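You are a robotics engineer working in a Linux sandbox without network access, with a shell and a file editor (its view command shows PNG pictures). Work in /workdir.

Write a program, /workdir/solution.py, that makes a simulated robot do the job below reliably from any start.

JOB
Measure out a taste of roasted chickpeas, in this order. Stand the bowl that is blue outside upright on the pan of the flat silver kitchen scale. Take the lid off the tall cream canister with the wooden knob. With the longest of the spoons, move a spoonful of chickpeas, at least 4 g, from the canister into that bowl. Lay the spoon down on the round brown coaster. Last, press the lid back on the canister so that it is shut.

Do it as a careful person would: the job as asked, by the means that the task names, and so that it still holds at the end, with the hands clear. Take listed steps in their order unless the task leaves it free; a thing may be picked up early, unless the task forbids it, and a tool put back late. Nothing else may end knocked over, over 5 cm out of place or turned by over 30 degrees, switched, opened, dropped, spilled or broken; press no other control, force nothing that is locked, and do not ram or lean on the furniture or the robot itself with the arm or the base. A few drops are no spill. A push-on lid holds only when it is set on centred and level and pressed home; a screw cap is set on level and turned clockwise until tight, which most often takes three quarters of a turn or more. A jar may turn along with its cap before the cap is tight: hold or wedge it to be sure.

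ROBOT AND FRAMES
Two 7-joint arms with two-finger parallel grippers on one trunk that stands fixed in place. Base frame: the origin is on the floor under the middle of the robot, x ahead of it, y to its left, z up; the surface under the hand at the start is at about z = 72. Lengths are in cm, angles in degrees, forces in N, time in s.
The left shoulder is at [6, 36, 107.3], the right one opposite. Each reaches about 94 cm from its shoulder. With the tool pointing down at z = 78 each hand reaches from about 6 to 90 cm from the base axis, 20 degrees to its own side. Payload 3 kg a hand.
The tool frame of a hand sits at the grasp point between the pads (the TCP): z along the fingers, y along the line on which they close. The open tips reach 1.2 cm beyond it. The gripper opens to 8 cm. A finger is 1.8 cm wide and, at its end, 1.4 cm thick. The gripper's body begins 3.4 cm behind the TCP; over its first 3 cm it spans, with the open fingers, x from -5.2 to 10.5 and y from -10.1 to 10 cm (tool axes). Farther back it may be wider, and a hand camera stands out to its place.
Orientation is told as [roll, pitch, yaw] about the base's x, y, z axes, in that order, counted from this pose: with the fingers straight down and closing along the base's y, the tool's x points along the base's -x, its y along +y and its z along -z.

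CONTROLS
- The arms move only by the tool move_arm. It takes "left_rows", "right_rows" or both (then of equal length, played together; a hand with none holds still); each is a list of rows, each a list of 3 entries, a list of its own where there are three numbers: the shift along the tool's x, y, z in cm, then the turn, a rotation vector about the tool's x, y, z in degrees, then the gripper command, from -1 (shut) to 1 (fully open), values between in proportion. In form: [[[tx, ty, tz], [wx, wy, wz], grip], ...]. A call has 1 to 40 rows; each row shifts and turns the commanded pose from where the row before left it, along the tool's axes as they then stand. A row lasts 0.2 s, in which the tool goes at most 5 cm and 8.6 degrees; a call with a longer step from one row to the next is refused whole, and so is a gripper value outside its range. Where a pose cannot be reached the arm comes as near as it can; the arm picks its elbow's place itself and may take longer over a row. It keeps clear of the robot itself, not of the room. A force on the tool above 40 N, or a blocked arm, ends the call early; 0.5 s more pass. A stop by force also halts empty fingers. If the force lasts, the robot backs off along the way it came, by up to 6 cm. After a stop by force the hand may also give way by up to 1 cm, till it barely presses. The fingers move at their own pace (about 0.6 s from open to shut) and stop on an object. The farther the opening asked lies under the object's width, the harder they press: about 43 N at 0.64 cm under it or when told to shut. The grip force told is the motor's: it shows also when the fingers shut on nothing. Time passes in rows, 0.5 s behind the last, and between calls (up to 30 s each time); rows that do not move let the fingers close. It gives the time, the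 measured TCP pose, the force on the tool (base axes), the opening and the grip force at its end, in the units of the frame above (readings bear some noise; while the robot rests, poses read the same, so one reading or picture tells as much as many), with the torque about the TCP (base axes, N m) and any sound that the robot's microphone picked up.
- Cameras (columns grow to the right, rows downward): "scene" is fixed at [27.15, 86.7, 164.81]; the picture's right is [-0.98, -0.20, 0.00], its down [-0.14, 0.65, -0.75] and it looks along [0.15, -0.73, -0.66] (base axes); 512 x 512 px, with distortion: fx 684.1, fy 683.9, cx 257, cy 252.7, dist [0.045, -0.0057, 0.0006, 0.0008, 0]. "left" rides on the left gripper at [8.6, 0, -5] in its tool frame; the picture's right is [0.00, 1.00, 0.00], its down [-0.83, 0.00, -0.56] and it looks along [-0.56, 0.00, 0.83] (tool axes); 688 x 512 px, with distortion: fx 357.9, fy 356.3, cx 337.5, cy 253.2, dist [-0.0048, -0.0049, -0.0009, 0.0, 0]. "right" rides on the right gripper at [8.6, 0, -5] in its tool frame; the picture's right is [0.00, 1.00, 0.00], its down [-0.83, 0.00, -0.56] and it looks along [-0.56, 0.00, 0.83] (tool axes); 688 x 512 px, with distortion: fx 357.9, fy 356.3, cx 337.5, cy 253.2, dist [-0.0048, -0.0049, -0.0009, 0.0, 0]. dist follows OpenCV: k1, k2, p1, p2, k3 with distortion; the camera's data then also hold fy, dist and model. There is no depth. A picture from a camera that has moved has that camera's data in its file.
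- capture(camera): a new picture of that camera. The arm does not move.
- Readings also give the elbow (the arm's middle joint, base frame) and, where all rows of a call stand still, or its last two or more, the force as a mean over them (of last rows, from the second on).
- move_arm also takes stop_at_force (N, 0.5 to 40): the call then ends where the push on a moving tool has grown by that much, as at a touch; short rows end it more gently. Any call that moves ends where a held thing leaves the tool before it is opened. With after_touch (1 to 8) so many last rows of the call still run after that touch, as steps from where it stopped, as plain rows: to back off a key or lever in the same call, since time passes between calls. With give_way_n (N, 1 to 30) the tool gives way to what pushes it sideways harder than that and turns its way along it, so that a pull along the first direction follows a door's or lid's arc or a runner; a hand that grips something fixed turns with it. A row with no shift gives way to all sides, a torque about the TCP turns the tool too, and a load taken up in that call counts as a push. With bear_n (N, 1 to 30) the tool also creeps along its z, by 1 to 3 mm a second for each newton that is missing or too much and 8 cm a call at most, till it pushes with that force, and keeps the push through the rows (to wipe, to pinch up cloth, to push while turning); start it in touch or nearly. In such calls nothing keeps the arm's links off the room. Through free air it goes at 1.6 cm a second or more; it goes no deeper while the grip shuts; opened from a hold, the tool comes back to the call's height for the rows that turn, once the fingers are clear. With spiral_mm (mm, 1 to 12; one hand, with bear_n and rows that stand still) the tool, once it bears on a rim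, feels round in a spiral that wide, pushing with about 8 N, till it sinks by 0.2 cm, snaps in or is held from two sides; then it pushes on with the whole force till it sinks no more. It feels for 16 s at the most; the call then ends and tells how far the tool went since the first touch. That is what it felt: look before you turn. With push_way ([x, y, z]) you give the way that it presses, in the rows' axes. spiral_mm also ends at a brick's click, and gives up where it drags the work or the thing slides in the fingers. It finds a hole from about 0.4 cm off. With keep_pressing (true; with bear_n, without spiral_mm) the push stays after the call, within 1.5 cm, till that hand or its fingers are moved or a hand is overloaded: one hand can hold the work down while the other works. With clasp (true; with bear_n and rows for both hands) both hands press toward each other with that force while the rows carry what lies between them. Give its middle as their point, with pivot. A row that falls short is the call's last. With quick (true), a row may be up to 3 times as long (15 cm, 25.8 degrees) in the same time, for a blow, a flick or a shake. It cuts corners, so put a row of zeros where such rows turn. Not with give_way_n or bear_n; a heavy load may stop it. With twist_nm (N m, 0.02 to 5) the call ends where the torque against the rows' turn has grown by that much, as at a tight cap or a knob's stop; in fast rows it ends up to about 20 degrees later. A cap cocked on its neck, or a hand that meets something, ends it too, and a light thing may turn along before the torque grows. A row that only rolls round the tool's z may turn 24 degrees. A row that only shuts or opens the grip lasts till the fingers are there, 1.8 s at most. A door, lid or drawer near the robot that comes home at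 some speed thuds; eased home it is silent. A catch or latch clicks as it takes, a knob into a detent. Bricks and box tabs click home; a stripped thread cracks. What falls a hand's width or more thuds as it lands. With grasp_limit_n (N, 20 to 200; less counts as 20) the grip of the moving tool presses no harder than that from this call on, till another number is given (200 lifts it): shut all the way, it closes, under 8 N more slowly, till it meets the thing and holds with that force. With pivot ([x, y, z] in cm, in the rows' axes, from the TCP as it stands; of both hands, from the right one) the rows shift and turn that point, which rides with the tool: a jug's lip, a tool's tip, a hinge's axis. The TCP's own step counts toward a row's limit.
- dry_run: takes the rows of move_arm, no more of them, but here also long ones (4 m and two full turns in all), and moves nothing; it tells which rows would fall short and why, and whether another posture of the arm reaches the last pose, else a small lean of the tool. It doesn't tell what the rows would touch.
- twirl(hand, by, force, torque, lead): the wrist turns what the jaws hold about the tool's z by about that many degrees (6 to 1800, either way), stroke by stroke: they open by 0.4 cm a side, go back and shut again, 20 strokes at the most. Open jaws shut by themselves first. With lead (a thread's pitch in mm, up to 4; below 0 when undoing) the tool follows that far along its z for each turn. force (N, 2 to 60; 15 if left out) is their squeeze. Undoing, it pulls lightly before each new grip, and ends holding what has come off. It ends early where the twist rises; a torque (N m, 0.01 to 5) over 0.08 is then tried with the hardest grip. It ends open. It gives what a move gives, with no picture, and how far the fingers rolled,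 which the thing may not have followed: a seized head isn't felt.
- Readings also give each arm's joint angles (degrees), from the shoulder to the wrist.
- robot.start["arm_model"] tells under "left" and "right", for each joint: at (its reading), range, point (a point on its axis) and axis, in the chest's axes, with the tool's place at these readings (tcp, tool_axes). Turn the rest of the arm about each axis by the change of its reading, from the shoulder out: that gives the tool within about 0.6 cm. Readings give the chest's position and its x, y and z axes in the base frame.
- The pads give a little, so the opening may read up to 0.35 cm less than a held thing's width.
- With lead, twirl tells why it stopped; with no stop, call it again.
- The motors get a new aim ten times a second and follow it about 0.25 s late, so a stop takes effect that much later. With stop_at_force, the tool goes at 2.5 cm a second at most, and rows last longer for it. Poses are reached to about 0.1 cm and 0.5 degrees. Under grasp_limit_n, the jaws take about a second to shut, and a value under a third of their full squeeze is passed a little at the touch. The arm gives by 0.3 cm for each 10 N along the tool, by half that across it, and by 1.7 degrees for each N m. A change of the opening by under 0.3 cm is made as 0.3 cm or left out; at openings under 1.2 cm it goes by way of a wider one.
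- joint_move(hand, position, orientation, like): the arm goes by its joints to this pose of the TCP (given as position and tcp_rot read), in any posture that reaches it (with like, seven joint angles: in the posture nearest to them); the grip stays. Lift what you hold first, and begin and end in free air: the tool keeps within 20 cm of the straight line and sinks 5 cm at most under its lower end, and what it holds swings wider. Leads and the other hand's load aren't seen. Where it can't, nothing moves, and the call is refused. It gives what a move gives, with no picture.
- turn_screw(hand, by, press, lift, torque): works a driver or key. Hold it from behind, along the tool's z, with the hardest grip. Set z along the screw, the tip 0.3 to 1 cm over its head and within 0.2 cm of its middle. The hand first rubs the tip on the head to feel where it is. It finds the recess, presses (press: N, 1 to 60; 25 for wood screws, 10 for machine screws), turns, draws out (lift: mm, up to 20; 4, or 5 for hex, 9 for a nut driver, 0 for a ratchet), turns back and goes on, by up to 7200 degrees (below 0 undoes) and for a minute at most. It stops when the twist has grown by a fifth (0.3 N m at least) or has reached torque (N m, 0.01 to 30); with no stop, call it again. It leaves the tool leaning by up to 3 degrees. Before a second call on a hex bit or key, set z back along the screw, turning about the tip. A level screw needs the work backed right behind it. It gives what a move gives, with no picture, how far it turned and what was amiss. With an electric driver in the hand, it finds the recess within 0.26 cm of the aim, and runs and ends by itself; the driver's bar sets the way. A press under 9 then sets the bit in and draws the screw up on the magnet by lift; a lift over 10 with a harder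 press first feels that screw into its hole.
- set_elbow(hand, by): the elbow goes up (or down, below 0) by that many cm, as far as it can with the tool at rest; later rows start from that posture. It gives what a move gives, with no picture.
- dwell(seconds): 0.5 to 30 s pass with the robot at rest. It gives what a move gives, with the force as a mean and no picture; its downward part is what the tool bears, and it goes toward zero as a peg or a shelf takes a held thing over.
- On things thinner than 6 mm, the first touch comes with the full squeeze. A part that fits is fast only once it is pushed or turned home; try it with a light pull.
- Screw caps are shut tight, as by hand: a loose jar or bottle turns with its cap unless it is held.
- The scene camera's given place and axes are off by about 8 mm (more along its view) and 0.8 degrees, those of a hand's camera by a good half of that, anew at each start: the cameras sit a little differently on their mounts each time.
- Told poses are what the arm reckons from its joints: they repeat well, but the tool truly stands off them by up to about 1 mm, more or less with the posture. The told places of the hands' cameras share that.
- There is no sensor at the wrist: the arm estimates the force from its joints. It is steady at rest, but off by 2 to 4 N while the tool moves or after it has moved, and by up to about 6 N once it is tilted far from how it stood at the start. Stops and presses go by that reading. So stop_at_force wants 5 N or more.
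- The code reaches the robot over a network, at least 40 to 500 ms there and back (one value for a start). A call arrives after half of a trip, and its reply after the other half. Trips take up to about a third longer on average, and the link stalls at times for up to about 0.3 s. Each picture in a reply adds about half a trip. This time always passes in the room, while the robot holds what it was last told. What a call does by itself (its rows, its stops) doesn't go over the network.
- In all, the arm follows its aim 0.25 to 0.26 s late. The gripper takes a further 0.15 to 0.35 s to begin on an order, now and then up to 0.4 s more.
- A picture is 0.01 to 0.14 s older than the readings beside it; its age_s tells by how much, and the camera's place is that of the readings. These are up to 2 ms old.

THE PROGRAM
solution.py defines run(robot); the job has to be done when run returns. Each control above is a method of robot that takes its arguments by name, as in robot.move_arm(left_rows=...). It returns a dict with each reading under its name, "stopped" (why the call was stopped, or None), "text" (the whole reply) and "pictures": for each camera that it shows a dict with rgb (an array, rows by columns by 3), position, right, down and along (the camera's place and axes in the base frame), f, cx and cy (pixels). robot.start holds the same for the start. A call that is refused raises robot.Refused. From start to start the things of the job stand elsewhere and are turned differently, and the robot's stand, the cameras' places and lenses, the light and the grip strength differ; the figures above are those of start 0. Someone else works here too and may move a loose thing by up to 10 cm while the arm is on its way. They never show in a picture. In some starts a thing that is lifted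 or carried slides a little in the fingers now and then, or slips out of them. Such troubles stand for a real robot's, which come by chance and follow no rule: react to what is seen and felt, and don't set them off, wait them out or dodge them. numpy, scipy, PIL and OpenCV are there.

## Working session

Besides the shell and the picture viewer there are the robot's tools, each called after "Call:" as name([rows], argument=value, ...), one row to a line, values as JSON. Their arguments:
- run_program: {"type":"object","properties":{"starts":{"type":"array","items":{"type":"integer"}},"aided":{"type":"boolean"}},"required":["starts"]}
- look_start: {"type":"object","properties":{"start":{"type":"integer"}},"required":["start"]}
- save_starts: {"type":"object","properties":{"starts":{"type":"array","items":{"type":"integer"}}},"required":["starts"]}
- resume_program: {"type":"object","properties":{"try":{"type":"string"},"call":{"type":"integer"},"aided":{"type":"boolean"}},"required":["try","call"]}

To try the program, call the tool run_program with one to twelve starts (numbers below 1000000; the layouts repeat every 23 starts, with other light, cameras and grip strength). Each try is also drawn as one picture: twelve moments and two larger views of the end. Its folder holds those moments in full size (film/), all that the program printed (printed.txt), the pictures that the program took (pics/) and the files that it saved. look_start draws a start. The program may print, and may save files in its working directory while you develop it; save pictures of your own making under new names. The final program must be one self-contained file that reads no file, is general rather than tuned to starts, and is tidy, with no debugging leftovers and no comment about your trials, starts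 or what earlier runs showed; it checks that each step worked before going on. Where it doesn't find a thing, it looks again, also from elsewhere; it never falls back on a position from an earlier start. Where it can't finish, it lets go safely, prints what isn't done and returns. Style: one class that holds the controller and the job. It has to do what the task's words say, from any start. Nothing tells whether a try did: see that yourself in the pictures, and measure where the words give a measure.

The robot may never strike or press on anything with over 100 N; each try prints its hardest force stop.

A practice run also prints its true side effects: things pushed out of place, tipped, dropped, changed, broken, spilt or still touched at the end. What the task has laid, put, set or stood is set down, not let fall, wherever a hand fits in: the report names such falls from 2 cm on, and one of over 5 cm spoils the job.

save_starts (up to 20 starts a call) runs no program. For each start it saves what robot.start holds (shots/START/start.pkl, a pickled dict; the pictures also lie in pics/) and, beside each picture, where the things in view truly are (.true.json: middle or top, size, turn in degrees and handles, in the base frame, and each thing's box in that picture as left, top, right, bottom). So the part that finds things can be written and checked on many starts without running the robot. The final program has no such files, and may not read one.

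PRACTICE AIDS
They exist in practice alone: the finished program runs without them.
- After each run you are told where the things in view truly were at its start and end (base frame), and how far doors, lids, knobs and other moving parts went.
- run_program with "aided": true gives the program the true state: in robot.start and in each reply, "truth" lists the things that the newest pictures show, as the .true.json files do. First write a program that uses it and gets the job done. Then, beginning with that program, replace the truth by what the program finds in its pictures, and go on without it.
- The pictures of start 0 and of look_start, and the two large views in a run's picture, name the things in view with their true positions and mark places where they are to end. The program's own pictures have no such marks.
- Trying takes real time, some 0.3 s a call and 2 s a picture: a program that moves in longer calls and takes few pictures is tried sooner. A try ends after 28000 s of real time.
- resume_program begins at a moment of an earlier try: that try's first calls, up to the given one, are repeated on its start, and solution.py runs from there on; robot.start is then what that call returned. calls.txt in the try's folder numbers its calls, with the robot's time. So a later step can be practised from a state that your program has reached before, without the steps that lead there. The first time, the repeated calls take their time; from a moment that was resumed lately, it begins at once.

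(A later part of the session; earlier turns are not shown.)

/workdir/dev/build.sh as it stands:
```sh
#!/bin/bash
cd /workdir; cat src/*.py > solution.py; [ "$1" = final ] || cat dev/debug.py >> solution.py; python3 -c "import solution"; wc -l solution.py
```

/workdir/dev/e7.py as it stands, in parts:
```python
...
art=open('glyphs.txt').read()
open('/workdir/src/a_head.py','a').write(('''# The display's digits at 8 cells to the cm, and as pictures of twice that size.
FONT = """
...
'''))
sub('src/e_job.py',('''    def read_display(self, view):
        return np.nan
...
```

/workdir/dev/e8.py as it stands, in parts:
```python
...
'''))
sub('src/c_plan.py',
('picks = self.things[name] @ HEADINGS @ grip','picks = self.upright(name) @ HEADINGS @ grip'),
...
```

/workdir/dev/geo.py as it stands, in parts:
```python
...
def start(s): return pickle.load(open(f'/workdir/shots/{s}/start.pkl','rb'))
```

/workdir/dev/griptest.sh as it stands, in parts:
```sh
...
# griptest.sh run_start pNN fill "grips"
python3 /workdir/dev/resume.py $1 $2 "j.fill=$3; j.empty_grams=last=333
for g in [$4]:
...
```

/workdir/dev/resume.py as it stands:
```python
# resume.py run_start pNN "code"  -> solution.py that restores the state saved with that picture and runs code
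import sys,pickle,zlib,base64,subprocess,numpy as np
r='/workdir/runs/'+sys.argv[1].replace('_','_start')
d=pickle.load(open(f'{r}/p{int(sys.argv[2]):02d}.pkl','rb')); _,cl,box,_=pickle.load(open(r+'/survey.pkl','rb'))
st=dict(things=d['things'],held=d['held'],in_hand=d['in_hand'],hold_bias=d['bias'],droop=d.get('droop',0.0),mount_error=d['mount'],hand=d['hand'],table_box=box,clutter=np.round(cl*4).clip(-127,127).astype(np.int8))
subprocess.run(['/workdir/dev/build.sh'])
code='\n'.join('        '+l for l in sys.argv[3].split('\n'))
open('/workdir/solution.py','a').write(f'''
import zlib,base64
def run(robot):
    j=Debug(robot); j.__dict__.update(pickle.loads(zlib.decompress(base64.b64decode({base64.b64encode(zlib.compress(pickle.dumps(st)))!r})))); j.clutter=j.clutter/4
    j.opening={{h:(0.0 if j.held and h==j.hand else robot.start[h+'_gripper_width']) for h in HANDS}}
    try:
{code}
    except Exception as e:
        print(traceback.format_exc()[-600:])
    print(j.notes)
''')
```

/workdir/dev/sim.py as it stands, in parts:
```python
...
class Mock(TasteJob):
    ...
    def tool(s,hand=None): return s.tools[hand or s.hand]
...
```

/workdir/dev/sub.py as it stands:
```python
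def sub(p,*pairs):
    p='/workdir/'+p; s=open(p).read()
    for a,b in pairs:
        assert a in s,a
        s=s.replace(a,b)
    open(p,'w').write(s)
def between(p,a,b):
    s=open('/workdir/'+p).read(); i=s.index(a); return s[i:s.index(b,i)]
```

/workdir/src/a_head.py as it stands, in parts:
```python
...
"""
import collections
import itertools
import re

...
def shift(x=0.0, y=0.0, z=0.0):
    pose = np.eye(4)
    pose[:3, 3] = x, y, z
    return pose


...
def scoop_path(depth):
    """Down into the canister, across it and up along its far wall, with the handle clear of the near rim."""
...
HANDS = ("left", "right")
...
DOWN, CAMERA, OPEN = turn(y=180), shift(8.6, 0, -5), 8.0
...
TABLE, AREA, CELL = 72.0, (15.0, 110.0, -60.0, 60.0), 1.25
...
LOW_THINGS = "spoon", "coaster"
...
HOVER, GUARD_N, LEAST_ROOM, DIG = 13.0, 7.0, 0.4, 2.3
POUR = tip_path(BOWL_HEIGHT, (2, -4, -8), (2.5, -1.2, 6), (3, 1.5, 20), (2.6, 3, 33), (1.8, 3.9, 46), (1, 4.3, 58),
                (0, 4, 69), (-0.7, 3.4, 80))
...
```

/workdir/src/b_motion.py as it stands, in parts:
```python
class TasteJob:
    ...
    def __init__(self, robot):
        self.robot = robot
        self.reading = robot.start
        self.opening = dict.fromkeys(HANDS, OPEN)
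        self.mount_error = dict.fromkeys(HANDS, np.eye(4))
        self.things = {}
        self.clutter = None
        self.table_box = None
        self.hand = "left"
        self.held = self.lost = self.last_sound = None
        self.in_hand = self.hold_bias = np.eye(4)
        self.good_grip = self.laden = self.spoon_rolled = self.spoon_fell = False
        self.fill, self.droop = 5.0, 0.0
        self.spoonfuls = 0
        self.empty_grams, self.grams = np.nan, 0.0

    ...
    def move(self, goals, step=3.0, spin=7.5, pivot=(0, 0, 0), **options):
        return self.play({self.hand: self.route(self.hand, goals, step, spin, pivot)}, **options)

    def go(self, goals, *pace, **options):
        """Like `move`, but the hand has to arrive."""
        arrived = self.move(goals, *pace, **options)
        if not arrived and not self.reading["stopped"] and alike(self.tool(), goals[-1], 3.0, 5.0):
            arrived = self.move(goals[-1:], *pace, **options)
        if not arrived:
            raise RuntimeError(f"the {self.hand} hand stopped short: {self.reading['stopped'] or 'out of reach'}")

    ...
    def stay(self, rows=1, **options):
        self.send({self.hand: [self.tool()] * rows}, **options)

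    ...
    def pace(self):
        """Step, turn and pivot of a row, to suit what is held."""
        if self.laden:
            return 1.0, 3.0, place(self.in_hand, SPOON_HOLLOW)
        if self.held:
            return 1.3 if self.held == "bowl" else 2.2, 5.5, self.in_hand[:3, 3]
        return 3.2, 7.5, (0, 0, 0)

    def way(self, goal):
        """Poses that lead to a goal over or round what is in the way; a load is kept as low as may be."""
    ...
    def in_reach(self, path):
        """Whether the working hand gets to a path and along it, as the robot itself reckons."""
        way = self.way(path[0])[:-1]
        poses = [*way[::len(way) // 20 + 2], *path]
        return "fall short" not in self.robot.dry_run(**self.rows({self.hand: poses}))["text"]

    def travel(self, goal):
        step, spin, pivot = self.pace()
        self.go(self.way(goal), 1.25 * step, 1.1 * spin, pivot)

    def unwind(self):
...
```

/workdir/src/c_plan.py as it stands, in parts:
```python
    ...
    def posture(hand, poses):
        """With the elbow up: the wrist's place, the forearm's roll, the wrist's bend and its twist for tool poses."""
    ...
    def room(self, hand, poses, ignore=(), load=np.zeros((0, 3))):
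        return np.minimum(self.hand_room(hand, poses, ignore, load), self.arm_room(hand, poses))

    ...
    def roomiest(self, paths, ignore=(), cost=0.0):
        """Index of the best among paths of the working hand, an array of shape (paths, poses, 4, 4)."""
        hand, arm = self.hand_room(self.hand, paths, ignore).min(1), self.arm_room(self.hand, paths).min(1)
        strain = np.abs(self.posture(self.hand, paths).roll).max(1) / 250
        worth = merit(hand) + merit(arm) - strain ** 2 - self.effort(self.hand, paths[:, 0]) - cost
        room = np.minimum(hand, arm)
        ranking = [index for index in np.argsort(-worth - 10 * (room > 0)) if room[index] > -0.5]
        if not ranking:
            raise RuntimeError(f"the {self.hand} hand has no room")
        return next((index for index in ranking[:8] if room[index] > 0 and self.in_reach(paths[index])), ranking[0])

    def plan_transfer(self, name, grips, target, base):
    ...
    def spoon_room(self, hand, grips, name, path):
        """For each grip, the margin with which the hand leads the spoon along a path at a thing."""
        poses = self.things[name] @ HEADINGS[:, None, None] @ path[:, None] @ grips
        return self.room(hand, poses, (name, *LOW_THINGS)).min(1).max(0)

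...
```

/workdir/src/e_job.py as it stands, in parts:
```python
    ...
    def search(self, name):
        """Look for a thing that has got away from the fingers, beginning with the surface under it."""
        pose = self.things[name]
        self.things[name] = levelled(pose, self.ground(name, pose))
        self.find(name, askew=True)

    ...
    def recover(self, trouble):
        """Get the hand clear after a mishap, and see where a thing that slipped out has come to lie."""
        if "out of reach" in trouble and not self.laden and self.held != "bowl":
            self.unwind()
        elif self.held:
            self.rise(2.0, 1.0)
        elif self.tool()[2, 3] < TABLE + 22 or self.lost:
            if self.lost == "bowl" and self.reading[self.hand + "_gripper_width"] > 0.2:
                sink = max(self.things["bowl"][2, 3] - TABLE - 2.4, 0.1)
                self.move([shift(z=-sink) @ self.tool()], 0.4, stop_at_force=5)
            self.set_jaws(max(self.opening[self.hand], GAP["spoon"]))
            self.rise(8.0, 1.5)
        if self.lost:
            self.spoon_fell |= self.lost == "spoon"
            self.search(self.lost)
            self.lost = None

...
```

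```bash
cd /workdir/dev; grep -E "^ *(12[4-9]|13[0-2]) " ../runs/041_start138/calls.txt | cut -c1-200; python3 resume.py 041_138 29 "h=j.hand; like=[10.4, 11.2, 4.5, 111.8, -1.1, 57.0, 15.3]
def jm(tag,pose,like=None):
    o=Rotation.from_matrix((pose@DOWN)[:3,:3]).as_euler('xyz',degrees=True).tolist()
    try:
        j.reading=robot.joint_move(hand=h,position=pose[:3,3].tolist(),orientation=o,**({'like':like} if like else {}))
        print(tag,'OK',j.reading[h+'_position'],j.reading[h+'_joint angles'],j.reading['clock'],j.reading['text'][:100]); return True
    except robot.Refused as e: print(tag,'refused',e)
t=j.tool(); print(t[:3,3],attitude(t),j.reading[h+'_joint angles'])
home=shift(63.8,-21,102)@DOWN
jm('home like',home,like) or jm('same pose like',t,like) or jm('up like',shift(z=10)@t,like) or jm('up, down like',shift(*t[:2,3],t[2,3]+10)@DOWN,like) or jm('home high like',shift(z=12)@home,like) or jm('parked like',j.stance(h,*PARKED),like) or jm('home any',home) or jm('up any',shift(z=10)@t)
jm('home like',home,like)"
```

```text
124 183.8 s move_arm
125 185.7 s move_arm
126 186.8 s move_arm
127 187.2 s dry_run
128 187.7 s dry_run
129 188.0 s dry_run
130 188.5 s dry_run
131 188.9 s dry_run
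132 189.3 s dry_run
1521 solution.py
```

Call:
resume_program(try="041_start138", call=125)

```text
start 138: the program ran to its end; ended at 197 s after 3 calls; force stops 0; side effects: dessert spoon is still touched; picture: runs/042_start138/film.png
truly, at the start (base frame, cm): rinsing bowl middle [40.9, 17.2, 75.4], turned 161.0 degrees; kitchen scale pan top [50.8, -26.0, 73.8], turned -90.0 degrees; chickpea canister middle [67.4, -2.2, 78.7], turned 103.0 degrees; spoon middle [41.5, -3.7, 72.9], turned 42.0 degrees; coaster middle [67.8, 11.9, 72.3], turned 109.0 degrees; lid middle [67.4, -2.2, 86.3], turned 103.0 degrees; mug middle [71.4, 33.2, 84.4], turned -114.0 degrees; kitchen scale middle [49.0, -26.0, 72.9], turned -90.0 degrees; mug middle [78.3, 32.5, 84.4], turned -128.0 degrees; kitchen scale tare button middle [40.4, -31.5, 73.9], slid to -0.0 (shut 0.0, open 0.2); paper napkin middle [72.5, 44.9, 81.2], its own corners [[65.7, 51.6, 83.7], [65.4, 38.0, 83.4], [80.4, 38.1, 80.8], [80.4, 51.7, 80.8]], 100% lying open; paper napkin middle [72.5, 44.9, 81.0], its own corners [[65.7, 51.7, 83.5], [65.4, 38.1, 83.2], [80.4, 38.2, 80.7], [80.4, 51.8, 80.7]], 98% lying open; paper napkin middle [72.5, 44.9, 80.9], its own corners [[65.6, 51.6, 83.3], [65.4, 38.1, 83.1], [80.4, 38.1, 80.6], [80.4, 51.7, 80.6]], 100% lying open; paper napkin middle [72.5, 44.9, 80.8], its own corners [[65.6, 51.7, 83.2], [65.4, 38.1, 82.9], [80.4, 38.2, 80.5], [80.4, 51.8, 80.5]], 97% lying open; saucer middle [67.5, -35.5, 72.9], turned -90.0 degrees; tea cup middle [87.2, 33.1, 83.6], turned -97.0 degrees
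truly, at the end (base frame, cm): rinsing bowl middle [50.8, -25.9, 77.2], turned 140.0 degrees; chickpea canister middle [67.3, -2.2, 78.7], turned 103.0 degrees; spoon middle [63.1, -21.0, 100.6], turned -178.0 degrees; coaster middle [67.8, 11.9, 72.3], turned 109.0 degrees; kitchen scale middle [49.0, -26.0, 72.9], turned -90.0 degrees; saucer middle [67.5, -35.5, 72.9], turned -90.0 degrees; teaspoon middle [78.0, -36.0, 72.7], turned 93.0 degrees; teaspoon middle [82.0, -36.0, 72.7], turned 86.0 degrees; kitchen scale tare button middle [40.4, -31.5, 73.9], slid to -0.0 (shut 0.0, open 0.2); sugar bowl lid middle [95.0, -32.5, 79.6], turned -90.0 degrees; saucer middle [67.5, -52.0, 72.9], turned -90.0 degrees; milk jug middle [88.0, -45.0, 77.0], turned 60.0 degrees; sugar bowl middle [95.0, -32.5, 75.2], turned -90.0 degrees
truly, parts that move: kitchen scale tare button slides from 0 (shut) to 2 (open) mm: -0 at the start, -0 to -0 on the way, -0 at the end
[43.26 -5.71 93.74] [  3.41149872  37.52676839 -78.15830517] [-25.7, 34.1, 54.1, 116.7, -162.4, -32.8, -95.3]
home like refused it found no way there; nothing moved
same pose like OK [43.26, -5.71, 93.73] [67.9, -1.4, -34.6, 145.5, 65.6, 36.2, 56.0] 193.6 clock: 193.6
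left_position: [32.02, 51.92, 115.19]
left_tcp_rot: [0.2, 0.0, 0.0]
left_wrist_force: [
home like OK [63.8, -20.99, 102.03] [10.5, 11.2, 4.2, 111.7, -0.8, 57.1, 15.3] 196.6 clock: 196.6
left_position: [32.02, 51.9, 115.2]
left_tcp_rot: [0.2, 0.0, 0.0]
left_wrist_force: [-1
[]
```

```bash
cd /workdir/dev; awk '{n=substr($1,2)+0; if(n>=133&&n<=147)print}' ../runs/040_start50/log.txt | tr -d ",'" | cut -c1-200; python3 - <<'E'
import glob,re
for f in sorted(glob.glob('/workdir/runs/*/log.txt')):
    L=open(f).read().split('\n'); i=0
    while i<len(L):
        if 'NOREACH' in L[i]:
            j=i
            while 'NOREACH' in L[j]: j+=1
            out=any('out of reach' in x for x in L[j:j+5])
            if j-i>=3 or out: print(f.split('/')[-2],L[i].split()[0],j-i,'OUT' if out else 'ok', re.search(r'row \d+: ([^;(]*)',L[i]).group(1) if re.search(r'row \d+: ([^;(]*)',L[i]) else '')
            i=j
        i+=1
E
```

```text
[133 177s] grasp p41 spoon True [0.82/156 0.80/152] err=[0.02 -0.02 0.0] tilt=0/6 yaw=-1 in_hand [0.53 0.38 2.19] bias [-0.    0.03 -0.  ] [ 0.1  0.3 -0.2]
[134 178s]  mv r 4  [47.8 -7.43 76.65] d=0.02/0.1 F [0.2 0.0 0.6] w 0.75 q [0 35 26 127 -138 10 -60] tw=-0  
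[135 178s] hold p42 spoon [0.82/155 0.92/166] [-0.08 -0.07  0.06] [-0.1  0.7  0.7] err=[0.22 -0.36 -0.09] tilt=1/6 yaw=1
[136 178s] NOREACH [74. -5. 88.] [  0.  36. 118.] right hand would fall short: row 4 5 6 7 8 9 10 11 12 (row 4: joint 2 7 at its end (1 is at the shoulder); short by 0.4 cm and 4.0 degrees; another po
[137 178s] NOREACH [73. -7. 88.] [  0.  36. 133.] right hand would fall short: row 4 5 6 7 8 9 10 11 12 (row 4: joint 2 7 at its end (1 is at the shoulder); short by 1.0 cm and 7.0 degrees; another po
[138 178s] NOREACH [ 80. -21.  88.] [  0.  36. -77.] right hand would fall short: row 7 8 9 10 11 12 13 14 15 16 17 18 19 20 (row 7: joint 2 7 at its end (1 is at the shoulder); short by 3.9 cm and 6.
[139 185s]  mv r 40  [49.02 -11.44 92.6] d=12.84/124.9 F [-0.4 -2.4 2.4] w 0.75 q [-68 99 91 138 -81 69 -209] tw=-65  
[139 185s] ERROR the right hand stopped short: out of reach [serve:1343 scoop:1296 hover:1125 carry:1115 travel:397 go:344]
[139 185s] RECOVER 
[140 187s]  mv r 7  [48.99 -11.33 102.11] d=0.16/0.1 F [-0.8 -2.5 0.9] w 0.75 q [-67 88 102 136 -66 69 -208] tw=-78  
[142 194s]  mv r 1  [60.58 -24.56 104.22] d=0.02/0.0 F [-2.0 -0.9 2.0] w 0.73 q [0 3 11 119 -1 58 12] tw=-12  
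[144 199s]  mv r 24  [74.38 -5.3 88.75] d=0.12/0.3 F [-0.8 -0.4 0.7] w 0.7 q [27 52 8 69 -46 70 -65] tw=68  
[145 199s] hold p43 spoon [0.54/97 0.76/84] [-0.   -0.13  0.16] [  0.1 -15.    1.3] err=[0.06 -0.59 -0.01] tilt=7/4 yaw=1
[146 199s] look p44 canister True [0.78/231] moved=0.20 err=[-0.15 -0.06 0.05] tilt=0/0
015_start48 [125 1 OUT the arm is stretched
026_start113 [21 8 OUT the arm is stretched
037_start116 [147 8 OUT joint 7 at its end 
037_start116 [174 8 OUT joint 7 at its end 
040_start50 [136 3 OUT joint 2, 7 at its end 
041_start138 [95 8 OUT joint 5, 6 at its end 
041_start138 [105 8 OUT joint 5, 6 at its end 
041_start138 [115 8 OUT joint 5, 6 at its end 
041_start138 [127 8 OUT joint 5, 6 at its end 
```

```bash
cd /workdir/dev; python3 - <<'E'
from sub import *
sub('src/a_head.py',("import collections\n","import collections\nimport contextlib\n"),
 ("        self.in_hand = self.hold_bias = np.eye(4)\n","        self.in_hand = self.hold_bias = np.eye(4)\n        self.set_out = self.tool()\n")) if "self.in_hand = self.hold_bias = np.eye(4)" in open('/workdir/src/a_head.py').read() else print('not in head')
E
grep -n "class TasteJob\|self.in_hand = self.hold_bias" ../src/*.py; grep -n "unwind\|in_reach\|def __init__" sim.py stress.py debug.py
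```

```text
not in head
../src/b_motion.py:3:class TasteJob:
../src/b_motion.py:16:        self.in_hand = self.hold_bias = np.eye(4)
sim.py:9:    def __init__(s,n):
sim.py:27:    def in_reach(s,p): return True
stress.py:4:    def __init__(s,n,seed):
stress.py:34:    def unwind(s): pass
debug.py:7:    def __init__(s, robot): s.r=robot; s.start=robot.start; s.Refused=robot.Refused; s.truth={}; s.calls=0; s.fresh={}
debug.py:16:    def __init__(s, robot):
debug.py:61:    def in_reach(s,path):
debug.py:62:        r=super().in_reach(path)
```

```bash
cd /workdir/dev; python3 - <<'E'
from sub import *
sub('src/a_head.py',("import collections\n","import collections\nimport contextlib\n"))
sub('src/b_motion.py',
 ("        self.opening = dict.fromkeys(HANDS, OPEN)\n","        self.opening = dict.fromkeys(HANDS, OPEN)\n        self.set_out = {hand: self.tool(hand) for hand in HANDS}\n"),
 ("""        step, spin, pivot = self.pace()
        self.go(self.way(goal)""","""        step, spin, pivot = self.pace()
        self.set_out[self.hand] = self.tool()
        self.go(self.way(goal)"""),
 (between('src/b_motion.py','    def unwind','    def use'),'''    def may_unwind(self):
        return not self.laden and self.held != "bowl"

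    def unwind(self):
        """Bring an arm that is near its joints' stops back to the posture in which it began.

        It goes straight up, or else over the place where it last set out, and on by its joints.
        """
        for pose in (self.tool(), self.set_out[self.hand]):
            if self.move([shift(z=max(TABLE + 30 - pose[2, 3], 1)) @ pose], 1.5):
                break
        home, here = ([reading[self.hand + key] for key in ("_position", "_tcp_rot", "_joint angles")]
                      for reading in (self.robot.start, self.reading))
        for stops in ([home], [here, home]) if self.tool()[2, 3] > TABLE + 20 else ():
            with contextlib.suppress(self.robot.Refused):
                for position, orientation, _ in stops:
                    self.reading = self.robot.joint_move(
                        hand=self.hand, position=position, orientation=orientation, like=home[2])
                break
        self.stay()

'''))
sub('src/c_plan.py',
 ('''        """Index of the best among paths of the working hand, an array of shape (paths, poses, 4, 4)."""
''','''        """Index of the best among paths of the working hand, an array of shape (paths, poses, 4, 4).

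        An arm that can't get to the best few from its present posture is unwound.
        """
'''),
 ("""        return next((index for index in ranking[:8] if room[index] > 0 and self.in_reach(paths[index])), ranking[0])
""","""        roomy = [index for index in ranking[:8] if room[index] > 0]
        best = next((index for index in roomy[:3] if self.in_reach(paths[index])), None)
        if best is not None:
            return best
        if roomy and self.may_unwind():
            self.unwind()
        return next((index for index in roomy if self.in_reach(paths[index])), ranking[0])
"""))
sub('src/e_job.py',('''"out of reach" in trouble and not self.laden and self.held != "bowl":''','''"out of reach" in trouble and self.may_unwind():'''))
E
python3 resume.py 041_138 29 "j.fill=4.5; j.empty_grams=333; j.good_grip=True
print(j.attempt(j.serve), j.grams)"
```

```text
1545 solution.py
```

Call:
resume_program(try="041_start138", call=94)

```text
start 138: the program ran to its end; ended at 250 s after 42 calls; force stops 0; side effects: dessert spoon is still touched; picture: runs/043_start138/film.png
truly, at the start (base frame, cm): rinsing bowl middle [40.9, 17.2, 75.4], turned 161.0 degrees; kitchen scale pan top [50.8, -26.0, 73.8], turned -90.0 degrees; chickpea canister middle [67.4, -2.2, 78.7], turned 103.0 degrees; spoon middle [41.5, -3.7, 72.9], turned 42.0 degrees; coaster middle [67.8, 11.9, 72.3], turned 109.0 degrees; lid middle [67.4, -2.2, 86.3], turned 103.0 degrees; mug middle [71.4, 33.2, 84.4], turned -114.0 degrees; kitchen scale middle [49.0, -26.0, 72.9], turned -90.0 degrees; mug middle [78.3, 32.5, 84.4], turned -128.0 degrees; kitchen scale tare button middle [40.4, -31.5, 73.9], slid to -0.0 (shut 0.0, open 0.2); paper napkin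 middle [72.5, 44.9, 81.2], its own corners [[65.7, 51.6, 83.7], [65.4, 38.0, 83.4], [80.4, 38.1, 80.8], [80.4, 51.7, 80.8]], 100% lying open; paper napkin middle [72.5, 44.9, 81.0], its own corners [[65.7, 51.7, 83.5], [65.4, 38.1, 83.2], [80.4, 38.2, 80.7], [80.4, 51.8, 80.7]], 98% lying open; paper napkin middle [72.5, 44.9, 80.9], its own corners [[65.6, 51.6, 83.3], [65.4, 38.1, 83.1], [80.4, 38.1, 80.6], [80.4, 51.7, 80.6]], 100% lying open; paper napkin middle [72.5, 44.9, 80.8], its own corners [[65.6, 51.7, 83.2], [65.4, 38.1, 82.9], [80.4, 38.2, 80.5], [80.4, 51.8, 80.5]], 97% lying open; saucer middle [67.5, -35.5, 72.9], turned -90.0 degrees; tea cup middle [87.2, 33.1, 83.6], turned -97.0 degrees
truly, at the end (base frame, cm): rinsing bowl middle [50.8, -25.9, 77.2], turned 140.0 degrees; kitchen scale pan top [50.8, -26.0, 73.8], turned -90.0 degrees; chickpea canister middle [67.3, -2.2, 78.7], turned 103.0 degrees; spoon middle [34.3, -31.6, 88.9], turned 152.0 degrees; coaster middle [67.8, 11.9, 72.3], turned 109.0 degrees; kitchen scale tare button middle [40.4, -31.5, 73.9], slid to -0.0 (shut 0.0, open 0.2); kitchen scale middle [49.0, -26.0, 72.9], turned -90.0 degrees; saucer middle [67.5, -35.5, 72.9], turned -90.0 degrees; saucer middle [67.5, -52.0, 72.9], turned -90.0 degrees
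truly, parts that move: kitchen scale tare button slides from 0 (shut) to 2 (open) mm: -0 at the start, -0 to -0 on the way, -0 at the end
Trouble: the right hand stopped short: out of reach.
True 8.0
[341.0]
```

```bash
cd /workdir/dev; tr -d ",'" < ../runs/043_start138/log.txt | cut -c1-200 | head -24; sed -n '94,112p' ../runs/043_start138/calls.txt | tr '\n' ';'
```

```text
[0 162s] STEP serve
[1 162s] NOREACH [62.  4. 88.] [ -0.  43. 134.] right hand would fall short: row 4 5 6 7 8 9 10 11 12 13 (row 4: joint 5 6 at its end (1 is at the shoulder); short by 0.5 cm and 7.0 degrees; another p
[2 162s] NOREACH [63.  5. 88.] [ -0.  43. 119.] right hand would fall short: row 4 5 6 7 8 9 10 11 12 (row 4: joint 5 6 at its end (1 is at the shoulder); short by 0.6 cm and 8.0 degrees; another post
[3 162s] NOREACH [60.  2. 88.] [ -0.  43. 149.] right hand would fall short: row 4 5 6 7 8 9 10 11 12 (row 4: joint 5 6 at its end (1 is at the shoulder); short by 0.9 cm and 8.0 degrees; another post
[4 169s]  mv r 17  [40.69 -4.74 102.0] d=0.17/0.1 F [-0.5 0.7 -0.8] w 0.74 q [-41 -20 66 138 -117 -29 -64] tw=175  
[6 172s]  mv r 1  [40.7 -4.94 76.54] d=0.06/0.3 F [0.0 1.1 -1.6] w 0.74 q [-3 33 36 137 -157 20 -44] tw=0  
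[7 172s] NOREACH [62.  4. 88.] [ -0.  43. 134.] right hand would fall short: row 4 5 6 7 8 9 10 11 12 13 (row 4: joint 5 6 at its end (1 is at the shoulder); short by 0.5 cm and 7.0 degrees; another p
[8 172s] NOREACH [63.  5. 88.] [ -0.  43. 119.] right hand would fall short: row 4 5 6 7 8 9 10 11 12 (row 4: joint 5 6 at its end (1 is at the shoulder); short by 0.6 cm and 7.0 degrees; another post
[9 172s] NOREACH [60.  2. 88.] [ -0.  43. 149.] right hand would fall short: row 4 5 6 7 8 9 10 11 12 (row 4: joint 5 6 at its end (1 is at the shoulder); short by 0.9 cm and 8.0 degrees; another post
[10 172s] NOREACH [59.  0. 88.] [ -0.  43. 164.] right hand would fall short: row 4 5 6 7 8 9 10 11 12 (row 4: joint 5 6 at its end (1 is at the shoulder); short by 0.9 cm and 9.0 degrees; another pos
[11 172s] NOREACH [59. -2. 88.] [ -0.  43. 179.] right hand would fall short: row 4 5 6 7 8 9 10 11 12 (row 4: joint 5 6 at its end (1 is at the shoulder); short by 0.9 cm and 8.0 degrees; another pos
[12 172s] NOREACH [ 71. -10.  88.] [ -0.  43. -61.] right hand would fall short: row 6 7 8 9 10 11 12 13 14 15 16 17 18 19 (row 6: joint 2 7 at its end (1 is at the shoulder); short by 2.4 cm and 6.0 
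[13 172s] NOREACH [60. -6. 88.] [  -0.   43. -151.] right hand would fall short: row 4 5 6 7 8 9 10 (row 4: joint 5 6 at its end (1 is at the shoulder); short by 2.1 cm and 24.0 degrees; another postu
[14 172s] NOREACH [65.  6. 88.] [ -0.  43. 104.] right hand would fall short: row 5 6 7 8 9 10 11 12 13 14 15 16 17 18 19 20 21 22 23 (row 5: joint 5 6 at its end (1 is at the shoulder); short by 0.9 
[15 182s]  mv r 40  [43.91 -6.0 89.48] d=11.72/131.4 F [1.3 0.4 -0.5] w 0.74 q [-20 40 48 113 -165 -33 -95] tw=-53  
[15 182s] ERROR the right hand stopped short: out of reach [serve:1367 scoop:1325 hover:1154 carry:1144 travel:400 go:346]
[15 182s] RECOVER 
[16 183s]  mv r 9  [43.73 -5.97 90.65] d=11.35/0.5 F [1.5 -1.3 -0.8] w 0.74 q [-21 38 49 114 -164 -33 -95] tw=-54  
[17 186s]  mv r 8  [40.62 -4.97 102.05] d=0.10/0.5 F [-0.4 -0.8 -1.3] w 0.74 q [-41 -22 65 139 -113 -30 -68] tw=189  
[19 190s]  mv r 1  [40.67 -4.85 76.55] d=0.03/0.1 F [-0.2 -1.2 -0.2] w 0.74 q [-3 33 36 137 -157 20 -44] tw=0  
[21 196s]  mv r 22  [61.59 3.89 88.71] d=0.04/0.3 F [-0.6 1.5 -1.4] w 0.74 q [24 42 26 92 -67 71 -53] tw=58  
[22 196s] hold p01 spoon [0.52/95 0.89/66] [-0.06 -0.12  0.02] [ 0.  -0.8 -0.4] 
[23 196s] look p02 canister True [0.59/154 0.59/154] moved=0.21 
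[24 198s]  mv r 1  [61.26 3.67 88.73] d=0.07/0.3 F [-1.3 0.0 -1.9] w 0.74 q [25 42 26 93 -67 71 -52] tw=57  
94 161.6 s capture;95 162.5 s dry_run;96 163.2 s dry_run;97 163.7 s dry_run;98 168.6 s move_arm;99 171.3 s joint_move;100 172.4 s move_arm;101 173.0 s dry_run;102 173.7 s dry_run;103 174.3 s dry_run;104 174.9 s dry_run;105 175.6 s dry_run;106 176.1 s dry_run;107 176.8 s dry_run;108 177.6 s dry_run;109 182.1 s move_arm;110 183.4 s move_arm;111 186.1 s move_arm;112 188.7 s joint_move;
```

```bash
cd /workdir/dev; python3 - <<'E'
from sub import *
sub('dev/resume.py',("subprocess.run(","from geo import start\nhome={h+k:list(map(float,start(int(sys.argv[1].split('_')[1])%23)[h+k])) for h in('left','right') for k in('_position','_tcp_rot','_joint angles')}\nsubprocess.run("),
("j.clutter=j.clutter/4\n","j.clutter=j.clutter/4; j.robot.start={{**robot.start,**{home!r}}}\n"))
E
python3 resume.py 041_138 29 "j.fill=4.5; j.empty_grams=333; j.good_grip=True
if j.tool()[2,3]>80:
    j.set_out[j.hand]=shift(40.7,-4.93,76.54)@turn(z=-138)@turn(y=29)@DOWN; print(attitude(j.things['spoon']@inv(j.in_hand))); j.set_out[j.hand]=j.things['spoon']@inv(j.in_hand); j.recover('out of reach')
print(j.attempt(j.scoop), j.laden)"
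```

```text
1545 solution.py
```

Call:
resume_program(try="041_start138", call=94)

```text
start 138: the program ran to its end; ended at 240 s after 119 calls; force stops 0; side effects: dessert spoon is still touched; picture: runs/044_start138/film.png
truly, at the start (base frame, cm): rinsing bowl middle [40.9, 17.2, 75.4], turned 161.0 degrees; kitchen scale pan top [50.8, -26.0, 73.8], turned -90.0 degrees; chickpea canister middle [67.4, -2.2, 78.7], turned 103.0 degrees; spoon middle [41.5, -3.7, 72.9], turned 42.0 degrees; coaster middle [67.8, 11.9, 72.3], turned 109.0 degrees; lid middle [67.4, -2.2, 86.3], turned 103.0 degrees; mug middle [71.4, 33.2, 84.4], turned -114.0 degrees; kitchen scale middle [49.0, -26.0, 72.9], turned -90.0 degrees; mug middle [78.3, 32.5, 84.4], turned -128.0 degrees; kitchen scale tare button middle [40.4, -31.5, 73.9], slid to -0.0 (shut 0.0, open 0.2); paper napkin middle [72.5, 44.9, 81.2], its own corners [[65.7, 51.6, 83.7], [65.4, 38.0, 83.4], [80.4, 38.1, 80.8], [80.4, 51.7, 80.8]], 100% lying open; paper napkin middle [72.5, 44.9, 81.0], its own corners [[65.7, 51.7, 83.5], [65.4, 38.1, 83.2], [80.4, 38.2, 80.7], [80.4, 51.8, 80.7]], 98% lying open; paper napkin middle [72.5, 44.9, 80.9], its own corners [[65.6, 51.6, 83.3], [65.4, 38.1, 83.1], [80.4, 38.1, 80.6], [80.4, 51.7, 80.6]], 100% lying open; paper napkin middle [72.5, 44.9, 80.8], its own corners [[65.6, 51.7, 83.2], [65.4, 38.1, 82.9], [80.4, 38.2, 80.5], [80.4, 51.8, 80.5]], 97% lying open; saucer middle [67.5, -35.5, 72.9], turned -90.0 degrees; tea cup middle [87.2, 33.1, 83.6], turned -97.0 degrees
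truly, at the end (base frame, cm): rinsing bowl middle [50.8, -25.9, 77.2], turned 140.0 degrees; kitchen scale pan top [50.8, -26.0, 73.8], turned -90.0 degrees; chickpea canister middle [67.3, -2.2, 78.7], turned 103.0 degrees; spoon middle [51.6, -0.8, 104.3], turned 0.0 degrees; coaster middle [67.8, 11.9, 72.3], turned 109.0 degrees; lid middle [41.8, 14.5, 74.2], turned 133.0 degrees; kitchen scale middle [49.0, -26.0, 72.9], turned -90.0 degrees; kitchen scale tare button middle [40.4, -31.5, 73.9], slid to -0.0 (shut 0.0, open 0.2)
truly, parts that move: kitchen scale tare button slides from 0 (shut) to 2 (open) mm: -0 at the start, -0 to -0 on the way, -0 at the end
Trouble: the right hand stopped short: out of reach.
Trouble: the right hand stopped short: out of reach.
Trouble: the right hand stopped short: out of reach.
Trouble: the right hand stopped short: out of reach.
Trouble: the right hand stopped short: out of reach.
Trouble: the right hand stopped short: out of reach.
False False
[]
```

Call:
resume_program(try="041_start138", call=103)

```text
start 138: the program ran to its end; ended at 209 s after 26 calls; force stops 0; side effects: spilled 10 ml or g; dessert spoon is still touched; something was spilt; picture: runs/045_start138/film.png
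truly, at the start (base frame, cm): rinsing bowl middle [40.9, 17.2, 75.4], turned 161.0 degrees; kitchen scale pan top [50.8, -26.0, 73.8], turned -90.0 degrees; chickpea canister middle [67.4, -2.2, 78.7], turned 103.0 degrees; spoon middle [41.5, -3.7, 72.9], turned 42.0 degrees; coaster middle [67.8, 11.9, 72.3], turned 109.0 degrees; lid middle [67.4, -2.2, 86.3], turned 103.0 degrees; mug middle [71.4, 33.2, 84.4], turned -114.0 degrees; kitchen scale middle [49.0, -26.0, 72.9], turned -90.0 degrees; mug middle [78.3, 32.5, 84.4], turned -128.0 degrees; kitchen scale tare button middle [40.4, -31.5, 73.9], slid to -0.0 (shut 0.0, open 0.2); paper napkin middle [72.5, 44.9, 81.2], its own corners [[65.7, 51.6, 83.7], [65.4, 38.0, 83.4], [80.4, 38.1, 80.8], [80.4, 51.7, 80.8]], 100% lying open; paper napkin middle [72.5, 44.9, 81.0], its own corners [[65.7, 51.7, 83.5], [65.4, 38.1, 83.2], [80.4, 38.2, 80.7], [80.4, 51.8, 80.7]], 98% lying open; paper napkin middle [72.5, 44.9, 80.9], its own corners [[65.6, 51.6, 83.3], [65.4, 38.1, 83.1], [80.4, 38.1, 80.6], [80.4, 51.7, 80.6]], 100% lying open; paper napkin middle [72.5, 44.9, 80.8], its own corners [[65.6, 51.7, 83.2], [65.4, 38.1, 82.9], [80.4, 38.2, 80.5], [80.4, 51.8, 80.5]], 97% lying open; saucer middle [67.5, -35.5, 72.9], turned -90.0 degrees; tea cup middle [87.2, 33.1, 83.6], turned -97.0 degrees
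truly, at the end (base frame, cm): rinsing bowl middle [50.8, -25.9, 77.2], turned 140.0 degrees; chickpea canister middle [67.3, -2.2, 78.7], turned 103.0 degrees; spoon middle [60.4, -2.1, 87.6], turned 0.0 degrees; coaster middle [67.8, 11.9, 72.3], turned 109.0 degrees; lid middle [41.8, 14.5, 74.2], turned 133.0 degrees; kitchen scale middle [49.0, -26.0, 72.9], turned -90.0 degrees; kitchen scale tare button middle [40.4, -31.5, 73.9], slid to -0.0 (shut 0.0, open 0.2); saucer middle [67.5, -35.5, 72.9], turned -90.0 degrees; mug middle [71.4, 33.2, 84.4], turned -114.0 degrees; teaspoon middle [78.0, -36.0, 72.7], turned 93.0 degrees; mug middle [78.3, 32.5, 84.4], turned -128.0 degrees; teaspoon middle [82.0, -36.0, 72.7], turned 86.0 degrees
truly, parts that move: kitchen scale tare button slides from 0 (shut) to 2 (open) mm: -0 at the start, -0 to -0 on the way, -0 at the end
[ 1.65793011e-15  3.50000000e+01 -1.38100000e+02]
True True
[]
```

```bash
cd /workdir/dev; for r in 044 045; do tr -d ",'" < ../runs/${r}_start138/log.txt | cut -c1-140 | head -12; echo; done
```

```text
[0 162s] STEP scoop
[1 162s] NOREACH [62.  4. 88.] [ -0.  43. 134.] right hand would fall short: row 4 5 6 7 8 9 10 11 12 13 (row 4: joint 5 6 at its end (1 is 
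[2 162s] NOREACH [63.  5. 88.] [ -0.  43. 119.] right hand would fall short: row 4 5 6 7 8 9 10 11 12 (row 4: joint 5 6 at its end (1 is at 
[3 162s] NOREACH [60.  2. 88.] [ -0.  43. 149.] right hand would fall short: row 4 5 6 7 8 9 10 11 12 (row 4: joint 5 6 at its end (1 is at 
[4 168s]  mv r 17  [40.65 -4.72 102.01] d=0.19/0.2 F [0.3 -0.5 -0.5] w 0.74 q [-41 -20 66 138 -117 -29 -64] tw=173  
[6 171s]  mv r 1  [40.67 -4.73 101.99] d=0.00/0.0 F [-0.3 -0.3 -0.5] w 0.74 q [-41 -20 66 138 -117 -29 -64] tw=177  
[7 171s] NOREACH [62.  4. 88.] [ -0.  43. 134.] right hand would fall short: row 5 6 7 8 9 10 11 12 13 14 15 16 17 18 19 20 (row 5: joint 5 
[8 171s] NOREACH [63.  5. 88.] [ -0.  43. 119.] right hand would fall short: row 4 5 6 7 8 9 10 11 12 13 14 15 16 17 18 (row 4: joint 5 6 at
[9 171s] NOREACH [60.  2. 88.] [ -0.  43. 149.] right hand would fall short: row 5 6 7 8 9 10 11 12 13 14 15 16 17 18 19 (row 5: joint 5 6 a
[10 171s] NOREACH [59.  0. 88.] [ -0.  43. 164.] right hand would fall short: row 5 6 7 8 9 10 11 12 13 14 15 16 17 (row 5: joint 5 6 at its
[11 171s] NOREACH [59. -2. 88.] [ -0.  43. 179.] right hand would fall short: row 6 8 9 10 11 12 13 14 15 16 (row 6: joint 5 6 at its end (1
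[12 171s] NOREACH [ 71. -10.  88.] [ -0.  43. -61.] right hand would fall short: row 4 5 6 7 8 9 10 11 12 13 14 15 16 17 18 19 20 21 22 23 2

[0 171s] RECOVER 
[1 173s]  mv r 9  [43.71 -5.94 90.73] d=11.27/0.7 F [0.4 0.1 -0.3] w 0.74 q [-21 37 48 115 -162 -33 -97] tw=-54  
[2 175s]  mv r 8  [40.69 -4.97 102.03] d=0.05/0.3 F [-0.7 -0.1 -0.3] w 0.74 q [-40 -20 65 138 -116 -29 -66] tw=199  
[4 178s]  mv r 1  [40.69 -4.97 102.02] d=0.05/0.1 F [-0.4 0.5 -1.0] w 0.74 q [-40 -19 64 138 -117 -28 -65] tw=195  
[4 178s] STEP scoop
[5 178s] NOREACH [62.  4. 88.] [ -0.  43. 134.] right hand would fall short: row 5 6 7 8 9 10 11 12 13 14 15 16 17 18 19 20 (row 5: joint 5 
[6 178s] NOREACH [63.  5. 88.] [ -0.  43. 119.] right hand would fall short: row 4 5 6 7 8 9 10 11 12 13 14 15 16 17 18 (row 4: joint 5 6 at
[7 178s] NOREACH [60.  2. 88.] [ -0.  43. 149.] right hand would fall short: row 5 6 7 8 9 10 11 12 13 14 15 16 17 18 19 (row 5: joint 5 6 a
[8 181s]  mv r 1  [40.66 -4.93 103.06] d=0.06/0.0 F [-0.1 0.5 -1.5] w 0.74 q [-39 -20 63 137 -120 -30 -62] tw=184  
[9 183s]  mv r 1  [40.66 -4.94 103.04] d=0.02/0.0 F [0.0 0.4 -1.2] w 0.74 q [-39 -20 63 137 -120 -30 -62] tw=184  
[10 183s] NOREACH [62.  4. 88.] [ -0.  43. 134.] right hand would fall short: row 5 6 7 8 9 10 11 12 13 14 15 16 17 18 19 20 (row 5: joint 5
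[11 183s] NOREACH [63.  5. 88.] [ -0.  43. 119.] right hand would fall short: row 4 5 6 7 8 9 10 11 12 13 14 15 16 17 18 (row 4: joint 5 6 a
```

```bash
cd /workdir/dev; cat sim.py; sed -n 1,70p stress.py
```

```text
# kinematic mock: plans every layout with true poses, reports margins
from vt import *
K=pickle.load(open('clutter.pkl','rb'))
SC={s:tuple(np.round(tpose(truth(s),'scale')[:2,3])) for s in range(23)}
def clutter(s):
    o=min(K,key=lambda o:np.abs(np.subtract(SC[o],SC[s])).sum()); d=np.round(np.subtract(SC[s],SC[o])/CELL).astype(int)
    return ndimage.shift(K[o],(*d,0),order=0,mode='nearest')
class Mock(TasteJob):
    def __init__(s,n):
        super().__init__(Fake(n)); T=truth(n); s.things={k:tpose(T,k) for k in NAMES}; s.clutter=clutter(n); s.out=[]; s.rows=0; s.reading=dict(s.reading)
        s.tools={h:s.stance(h,*SURVEY[-1]) for h in HANDS}; s.worst=9
        p=np.vstack([place(q,BODY[k]) for k,q in s.things.items()]); p=p[p[:,2]<74,:2]; s.table_box=p.min(0),p.max(0)
    def tool(s,hand=None): return s.tools[hand or s.hand]
    def send(s,paths,**o):
        for h,p in paths.items():
            for a,b in zip([s.tools[h],*p],p):
                d=inv(a)@b; assert np.linalg.norm(d[:3,3])<5 and np.linalg.norm(rotvec(d))<8.6,(d[:3,3],rotvec(d))
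            s.roll=max(getattr(s,'roll',0),np.abs(s.posture(h,np.array(p)).roll).max() if s.laden else 0); s.worst=min(s.worst,s.arm_room(h,np.array(p)).min()); s.tools[h]=p[-1]; s.rows+=len(p)+4
            if s.held in('bowl',): s.high=max(getattr(s,'high',0),max((q@s.in_hand)[2,3] for q in p)-72)
        if s.held: s.things[s.held]=s.tool()@s.in_hand
        s.last_sound='snap'
    def look(s,*a,**k): return True
    def survey(s): pass
    def plan_drag(s):
        r0=s.any_spoon_grip(CARRY_GRIPS); rm=s.room(r0[0],(s.things['spoon']@r0[1])[None],LOW_THINGS)[0]
        r=super().plan_drag(); s.things['spoon']=r[2]@s.things['spoon']; print(f'drag{rm:.1f}'); return r
    def in_reach(s,p): return True
    def check_hold(s): return 0.0
    def fill_depth(s,*a): return float(os.environ.get('FILL',5))
    def weigh(s):
        for _ in s.lookouts(place(s.things['scale']@DISPLAY,(-4,0,0)),(26,)): s.g=getattr(s,'g',300)+9; return s.g
    def grasp(s,name):
        s.held=name; s.droop=0.0; s.in_hand=inv(s.tool())@s.things[name]; g=inv(s.in_hand)
        s.out.append(f"{s.hand[0]}:{name}{s.room(s.hand,s.tool()[None],('coaster',))[0]:.1f}"+(f"(s{g[0,3]+9.45:.1f} b{180-tilt(g):.0f})" if name=='spoon' else '')); return True
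    def best_heading(s,t,path=np.eye(4)[None],ignore=()):
        r=super().best_heading(t,path,ignore); x=f"h{heading(r):.0f}/{s.room(s.hand,s.holding(r@path),ignore).min():.1f}"
        if s.out[-1]!=x: s.out.append(x)
        return r
    def free_place(s,*a):
        r=super().free_place(*a); s.out.append(f"put({r[0,3]:.0f},{r[1,3]:.0f})c{s.clearance(place(r,BODY[s.held])).min():.1f}"); s.spot=r; return r
    def set_down(s,pose,*a):
        n=s.held; super().set_down(pose,*a); s.things[n]=pose
if __name__=='__main__':
  for n in map(int,sys.argv[1:]) if sys.argv[1:] else range(23):
    m=Mock(n); t0=time.time()
    try: m.run()
    except RuntimeError as e: m.out.append('FAIL '+str(e))
    print(n,' '.join(m.out),f'| {m.rows/5:.0f}s cpu{time.time()-t0:.0f} arm{m.worst:.1f} hi{m.high:.1f} roll{m.roll:.0f}')
from sim import *
import io,contextlib,collections,traceback
class S(Mock):
    def __init__(s,n,seed):
        super().__init__(n); s.rng=np.random.default_rng(seed); r=s.rng; s.bad=[]; s.fillv=r.uniform(4,5.2)
        s.sag=r.choice([0,0,5,12,20,45]); s.what=r.choice(['spoon','spoon','bowl','canister','coaster','none']); n=s.what
        if n!='none':
            for _ in range(200):
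                a,d=r.uniform(0,6.3),r.uniform(4,10); p=shift(d*np.cos(a),d*np.sin(a))@s.things[n]@turn(z=r.uniform(-25,25))
                pts=place(p,BODY[n])
                if s.clearance(pts,(n,'lid') if n=='canister' else (n,)).min()>1.0 and pts[:,0].min()>s.table_box[0][0]-3: break
            else: p=s.things[n]
            s.things[n]=p
            if n=='canister': s.things['lid']=shift(z=LID_SEAT)@p
    def fill_depth(s,*a): return s.fillv
    def check_hold(s):
        if s.held=='spoon' and s.laden and s.sag:
            s.in_hand=swing(0,-s.sag)@s.in_hand; s.things['spoon']=s.tool()@s.in_hand; s.out.append(f'droop{s.sag}'); s.droop-=s.sag; a,s.sag=s.sag,0; return a
        return 0.0
    def send(s,paths,**o):
        for h,p in paths.items():
            P=np.array([s.tools[h],*p]); W=s.posture(h,P); fn=[f.name for f in traceback.extract_stack()]
            st=71.95-np.linalg.norm(W.wrist-SHOULDER[h],axis=-1)
            tag='/'.join(f for f in fn if f in('scoop','pour','take','hover','put_aside','lookouts','park','set_down','descend','rise'))
            if st.min()<-1: s.bad.append(f'reach{st.min():.0f}:{tag}')
            sh=min(np.linalg.norm((q-S)[:,:2],axis=1).min() for q in (W.wrist,P[:,:3,3]-WRIST_BACK*P[:,:3,2]) for S in SHOULDER.values())
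            if sh<19: s.bad.append(f'shoulder{sh:.0f}:{tag}')
            j=np.abs(np.diff(W.twist)); k=(j>200)&(W.bend[1:]>15)
            if k.any(): s.bad.append(f'stop:{tag}')
            if 'travel' in fn:
                c=s.hand_room(h,P[1:],('spoon',) if not s.held else (),s.load())
                if c.min()<min(0,c[0]-0.1,c[-1]-0.1): s.bad.append(f'hit{c.min():.1f}:{tag}')
        super().send(paths,**o)
    def unwind(s): pass
if __name__=='__main__':
  cnt=collections.Counter()
  for seed in range(int(sys.argv[1]),int(sys.argv[2])):
    m=S(seed%23,seed); f=io.StringIO()
    with contextlib.redirect_stdout(f): m.run()
    t=f.getvalue().strip().split('\n'); ok=t[-1].startswith('Done'); cnt[ok]+=1
    if len(t)>1 or m.bad or len(sys.argv)>3: print(seed,seed%23,m.what,sorted(set(t[:-1])),t[-1][:25],sorted(set(m.bad)),' '.join(m.out)[-200:] if not ok or len(sys.argv)>3 else '',flush=True)
  print(cnt)
```

```bash
cd /workdir/dev; cat > t55.py <<'E'
from sim import *
import io,contextlib
class M(Mock):
    def plan_spoon(s,grips,scooping):
        r=super().plan_spoon(grips,scooping)
        if scooping and not s.held and not getattr(s,'done',0) and s.things['lid'][2,3]<75:
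            s.done=1; t=''
            for h in HANDS:
                p=s.things['spoon']@grips; pick=s.room(h,p,LOW_THINGS); P=s.posture(h,p)
                work=np.minimum(s.spoon_room(h,grips,'canister',scoop_path(s.fill+DIG)[2:]),s.spoon_room(h,grips,'bowl',POUR))
                t+=' | '+h[0]+' '+' '.join(f"{'*' if h==r[0] and np.allclose(g,r[1]) else ''}{a:.1f}/{w:.1f}/r{ro:.0f}b{b:.0f}" for g,a,w,ro,b in zip(grips,pick,work,P.roll,P.bend))
            s.line=t; s.flip=abs(s.posture(r[0],s.things['spoon']@r[1]).roll)
        return r
for n in range(23):
    m=M(n)
    with contextlib.redirect_stdout(io.StringIO()): m.run()
    if m.flip>85: print(n,m.line)
E
time python3 t55.py
```

```text
Traceback (most recent call last):
  File "/workdir/dev/t55.py", line 15, in <module>
    m=M(n)
  File "/workdir/dev/sim.py", line 10, in __init__
    super().__init__(Fake(n)); T=truth(n); s.things={k:tpose(T,k) for k in NAMES}; s.clutter=clutter(n); s.out=[]; s.rows=0; s.reading=dict(s.reading)
    ~~~~~~~~~~~~~~~~^^^^^^^^^
  File "<string>", line 259, in __init__
  File "/workdir/dev/sim.py", line 13, in tool
    def tool(s,hand=None): return s.tools[hand or s.hand]
                                  ^^^^^^^
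AttributeError: 'M' object has no attribute 'tools'. Did you mean: 'tool'?

real	0m0.694s
user	0m0.748s
sys	0m0.088s
```

```bash
cd /workdir/dev; sed -i 's/        super().__init__(Fake(n)); T=truth(n)/        s.tools=dict.fromkeys(HANDS,np.eye(4)); super().__init__(Fake(n)); T=truth(n)/' sim.py; time python3 t55.py
```

```text
0  | l 2.8/0.5/r51b38 2.6/0.3/r47b35 2.5/1.0/r54b44 2.4/0.2/r45b33 | r *1.6/2.4/r-179b10 0.8/2.3/r-180b5 2.5/2.9/r-179b19 0.4/2.3/r179b2
1  | l *3.0/1.8/r121b18 2.4/1.9/r117b15 4.0/2.6/r125b24 2.2/2.2/r115b13 | r 3.7/4.0/r-85b22 3.3/4.0/r-77b20 4.1/4.0/r-93b28 3.1/4.0/r-73b18
3  | l *2.5/4.5/r-127b15 2.0/4.5/r-125b12 3.5/4.9/r-131b21 1.8/4.5/r-123b11 | r 8.5/4.3/r-34b52 8.1/4.0/r-31b48 8.5/4.4/r-37b59 7.8/3.8/r-29b47
4  | l 1.0/-8.0/r57b33 1.0/-7.8/r51b31 0.8/-7.7/r65b37 0.9/-7.8/r48b30 | r *1.0/2.4/r-164b8 1.0/2.3/r179b10 0.8/3.2/r-163b15 0.9/2.1/r180b16
6  | l 1.2/-0.8/r60b34 1.5/-1.1/r55b31 0.8/-0.2/r65b39 1.6/-0.8/r52b29 | r 0.9/3.0/r174b5 *1.5/3.0/r180b21 0.8/3.1/r-170b12 1.6/3.1/r-176b20
9  | l 1.9/1.9/r117b15 2.1/1.7/r110b12 1.7/0.9/r123b21 1.8/1.6/r105b11 | r *1.9/3.4/r-90b24 2.2/3.5/r-85b20 1.7/3.6/r-96b29 2.4/3.6/r-81b19
11  | l *3.6/4.5/r141b22 2.9/4.6/r140b17 4.9/4.7/r142b29 2.6/4.7/r140b16 | r 4.9/1.9/r-68b30 4.4/1.7/r-62b27 5.8/2.4/r-74b35 4.2/1.6/r-59b25
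12  | l *3.7/3.2/r106b22 3.1/3.6/r102b19 4.7/2.3/r110b28 2.8/3.7/r100b17 | r 3.2/3.5/r-100b19 2.7/3.5/r-91b16 4.1/3.7/r-108b24 2.4/3.6/r-86b15
13  | l 1.3/-0.4/r112b8 1.2/-0.6/r63b7 1.7/0.1/r130b12 1.4/-0.7/r44b9 | r *1.8/2.5/r-87b24 2.2/2.5/r-81b21 1.7/2.4/r-93b30 2.4/2.5/r-77b20
15  | l 2.2/1.4/r111b20 2.4/1.2/r107b17 2.5/2.0/r116b26 2.5/1.0/r104b15 | r *2.2/4.0/r-96b23 2.4/4.0/r-90b19 2.5/4.2/r-101b29 2.6/4.1/r-87b18
20  | l 2.8/0.5/r116b17 2.3/0.3/r110b14 3.8/1.0/r122b23 2.0/0.2/r106b12 | r *3.9/2.4/r-91b23 3.3/2.3/r-86b20 4.8/2.9/r-97b29 3.1/2.3/r-82b18
real	0m30.469s
user	0m29.848s
sys	0m0.658s
```

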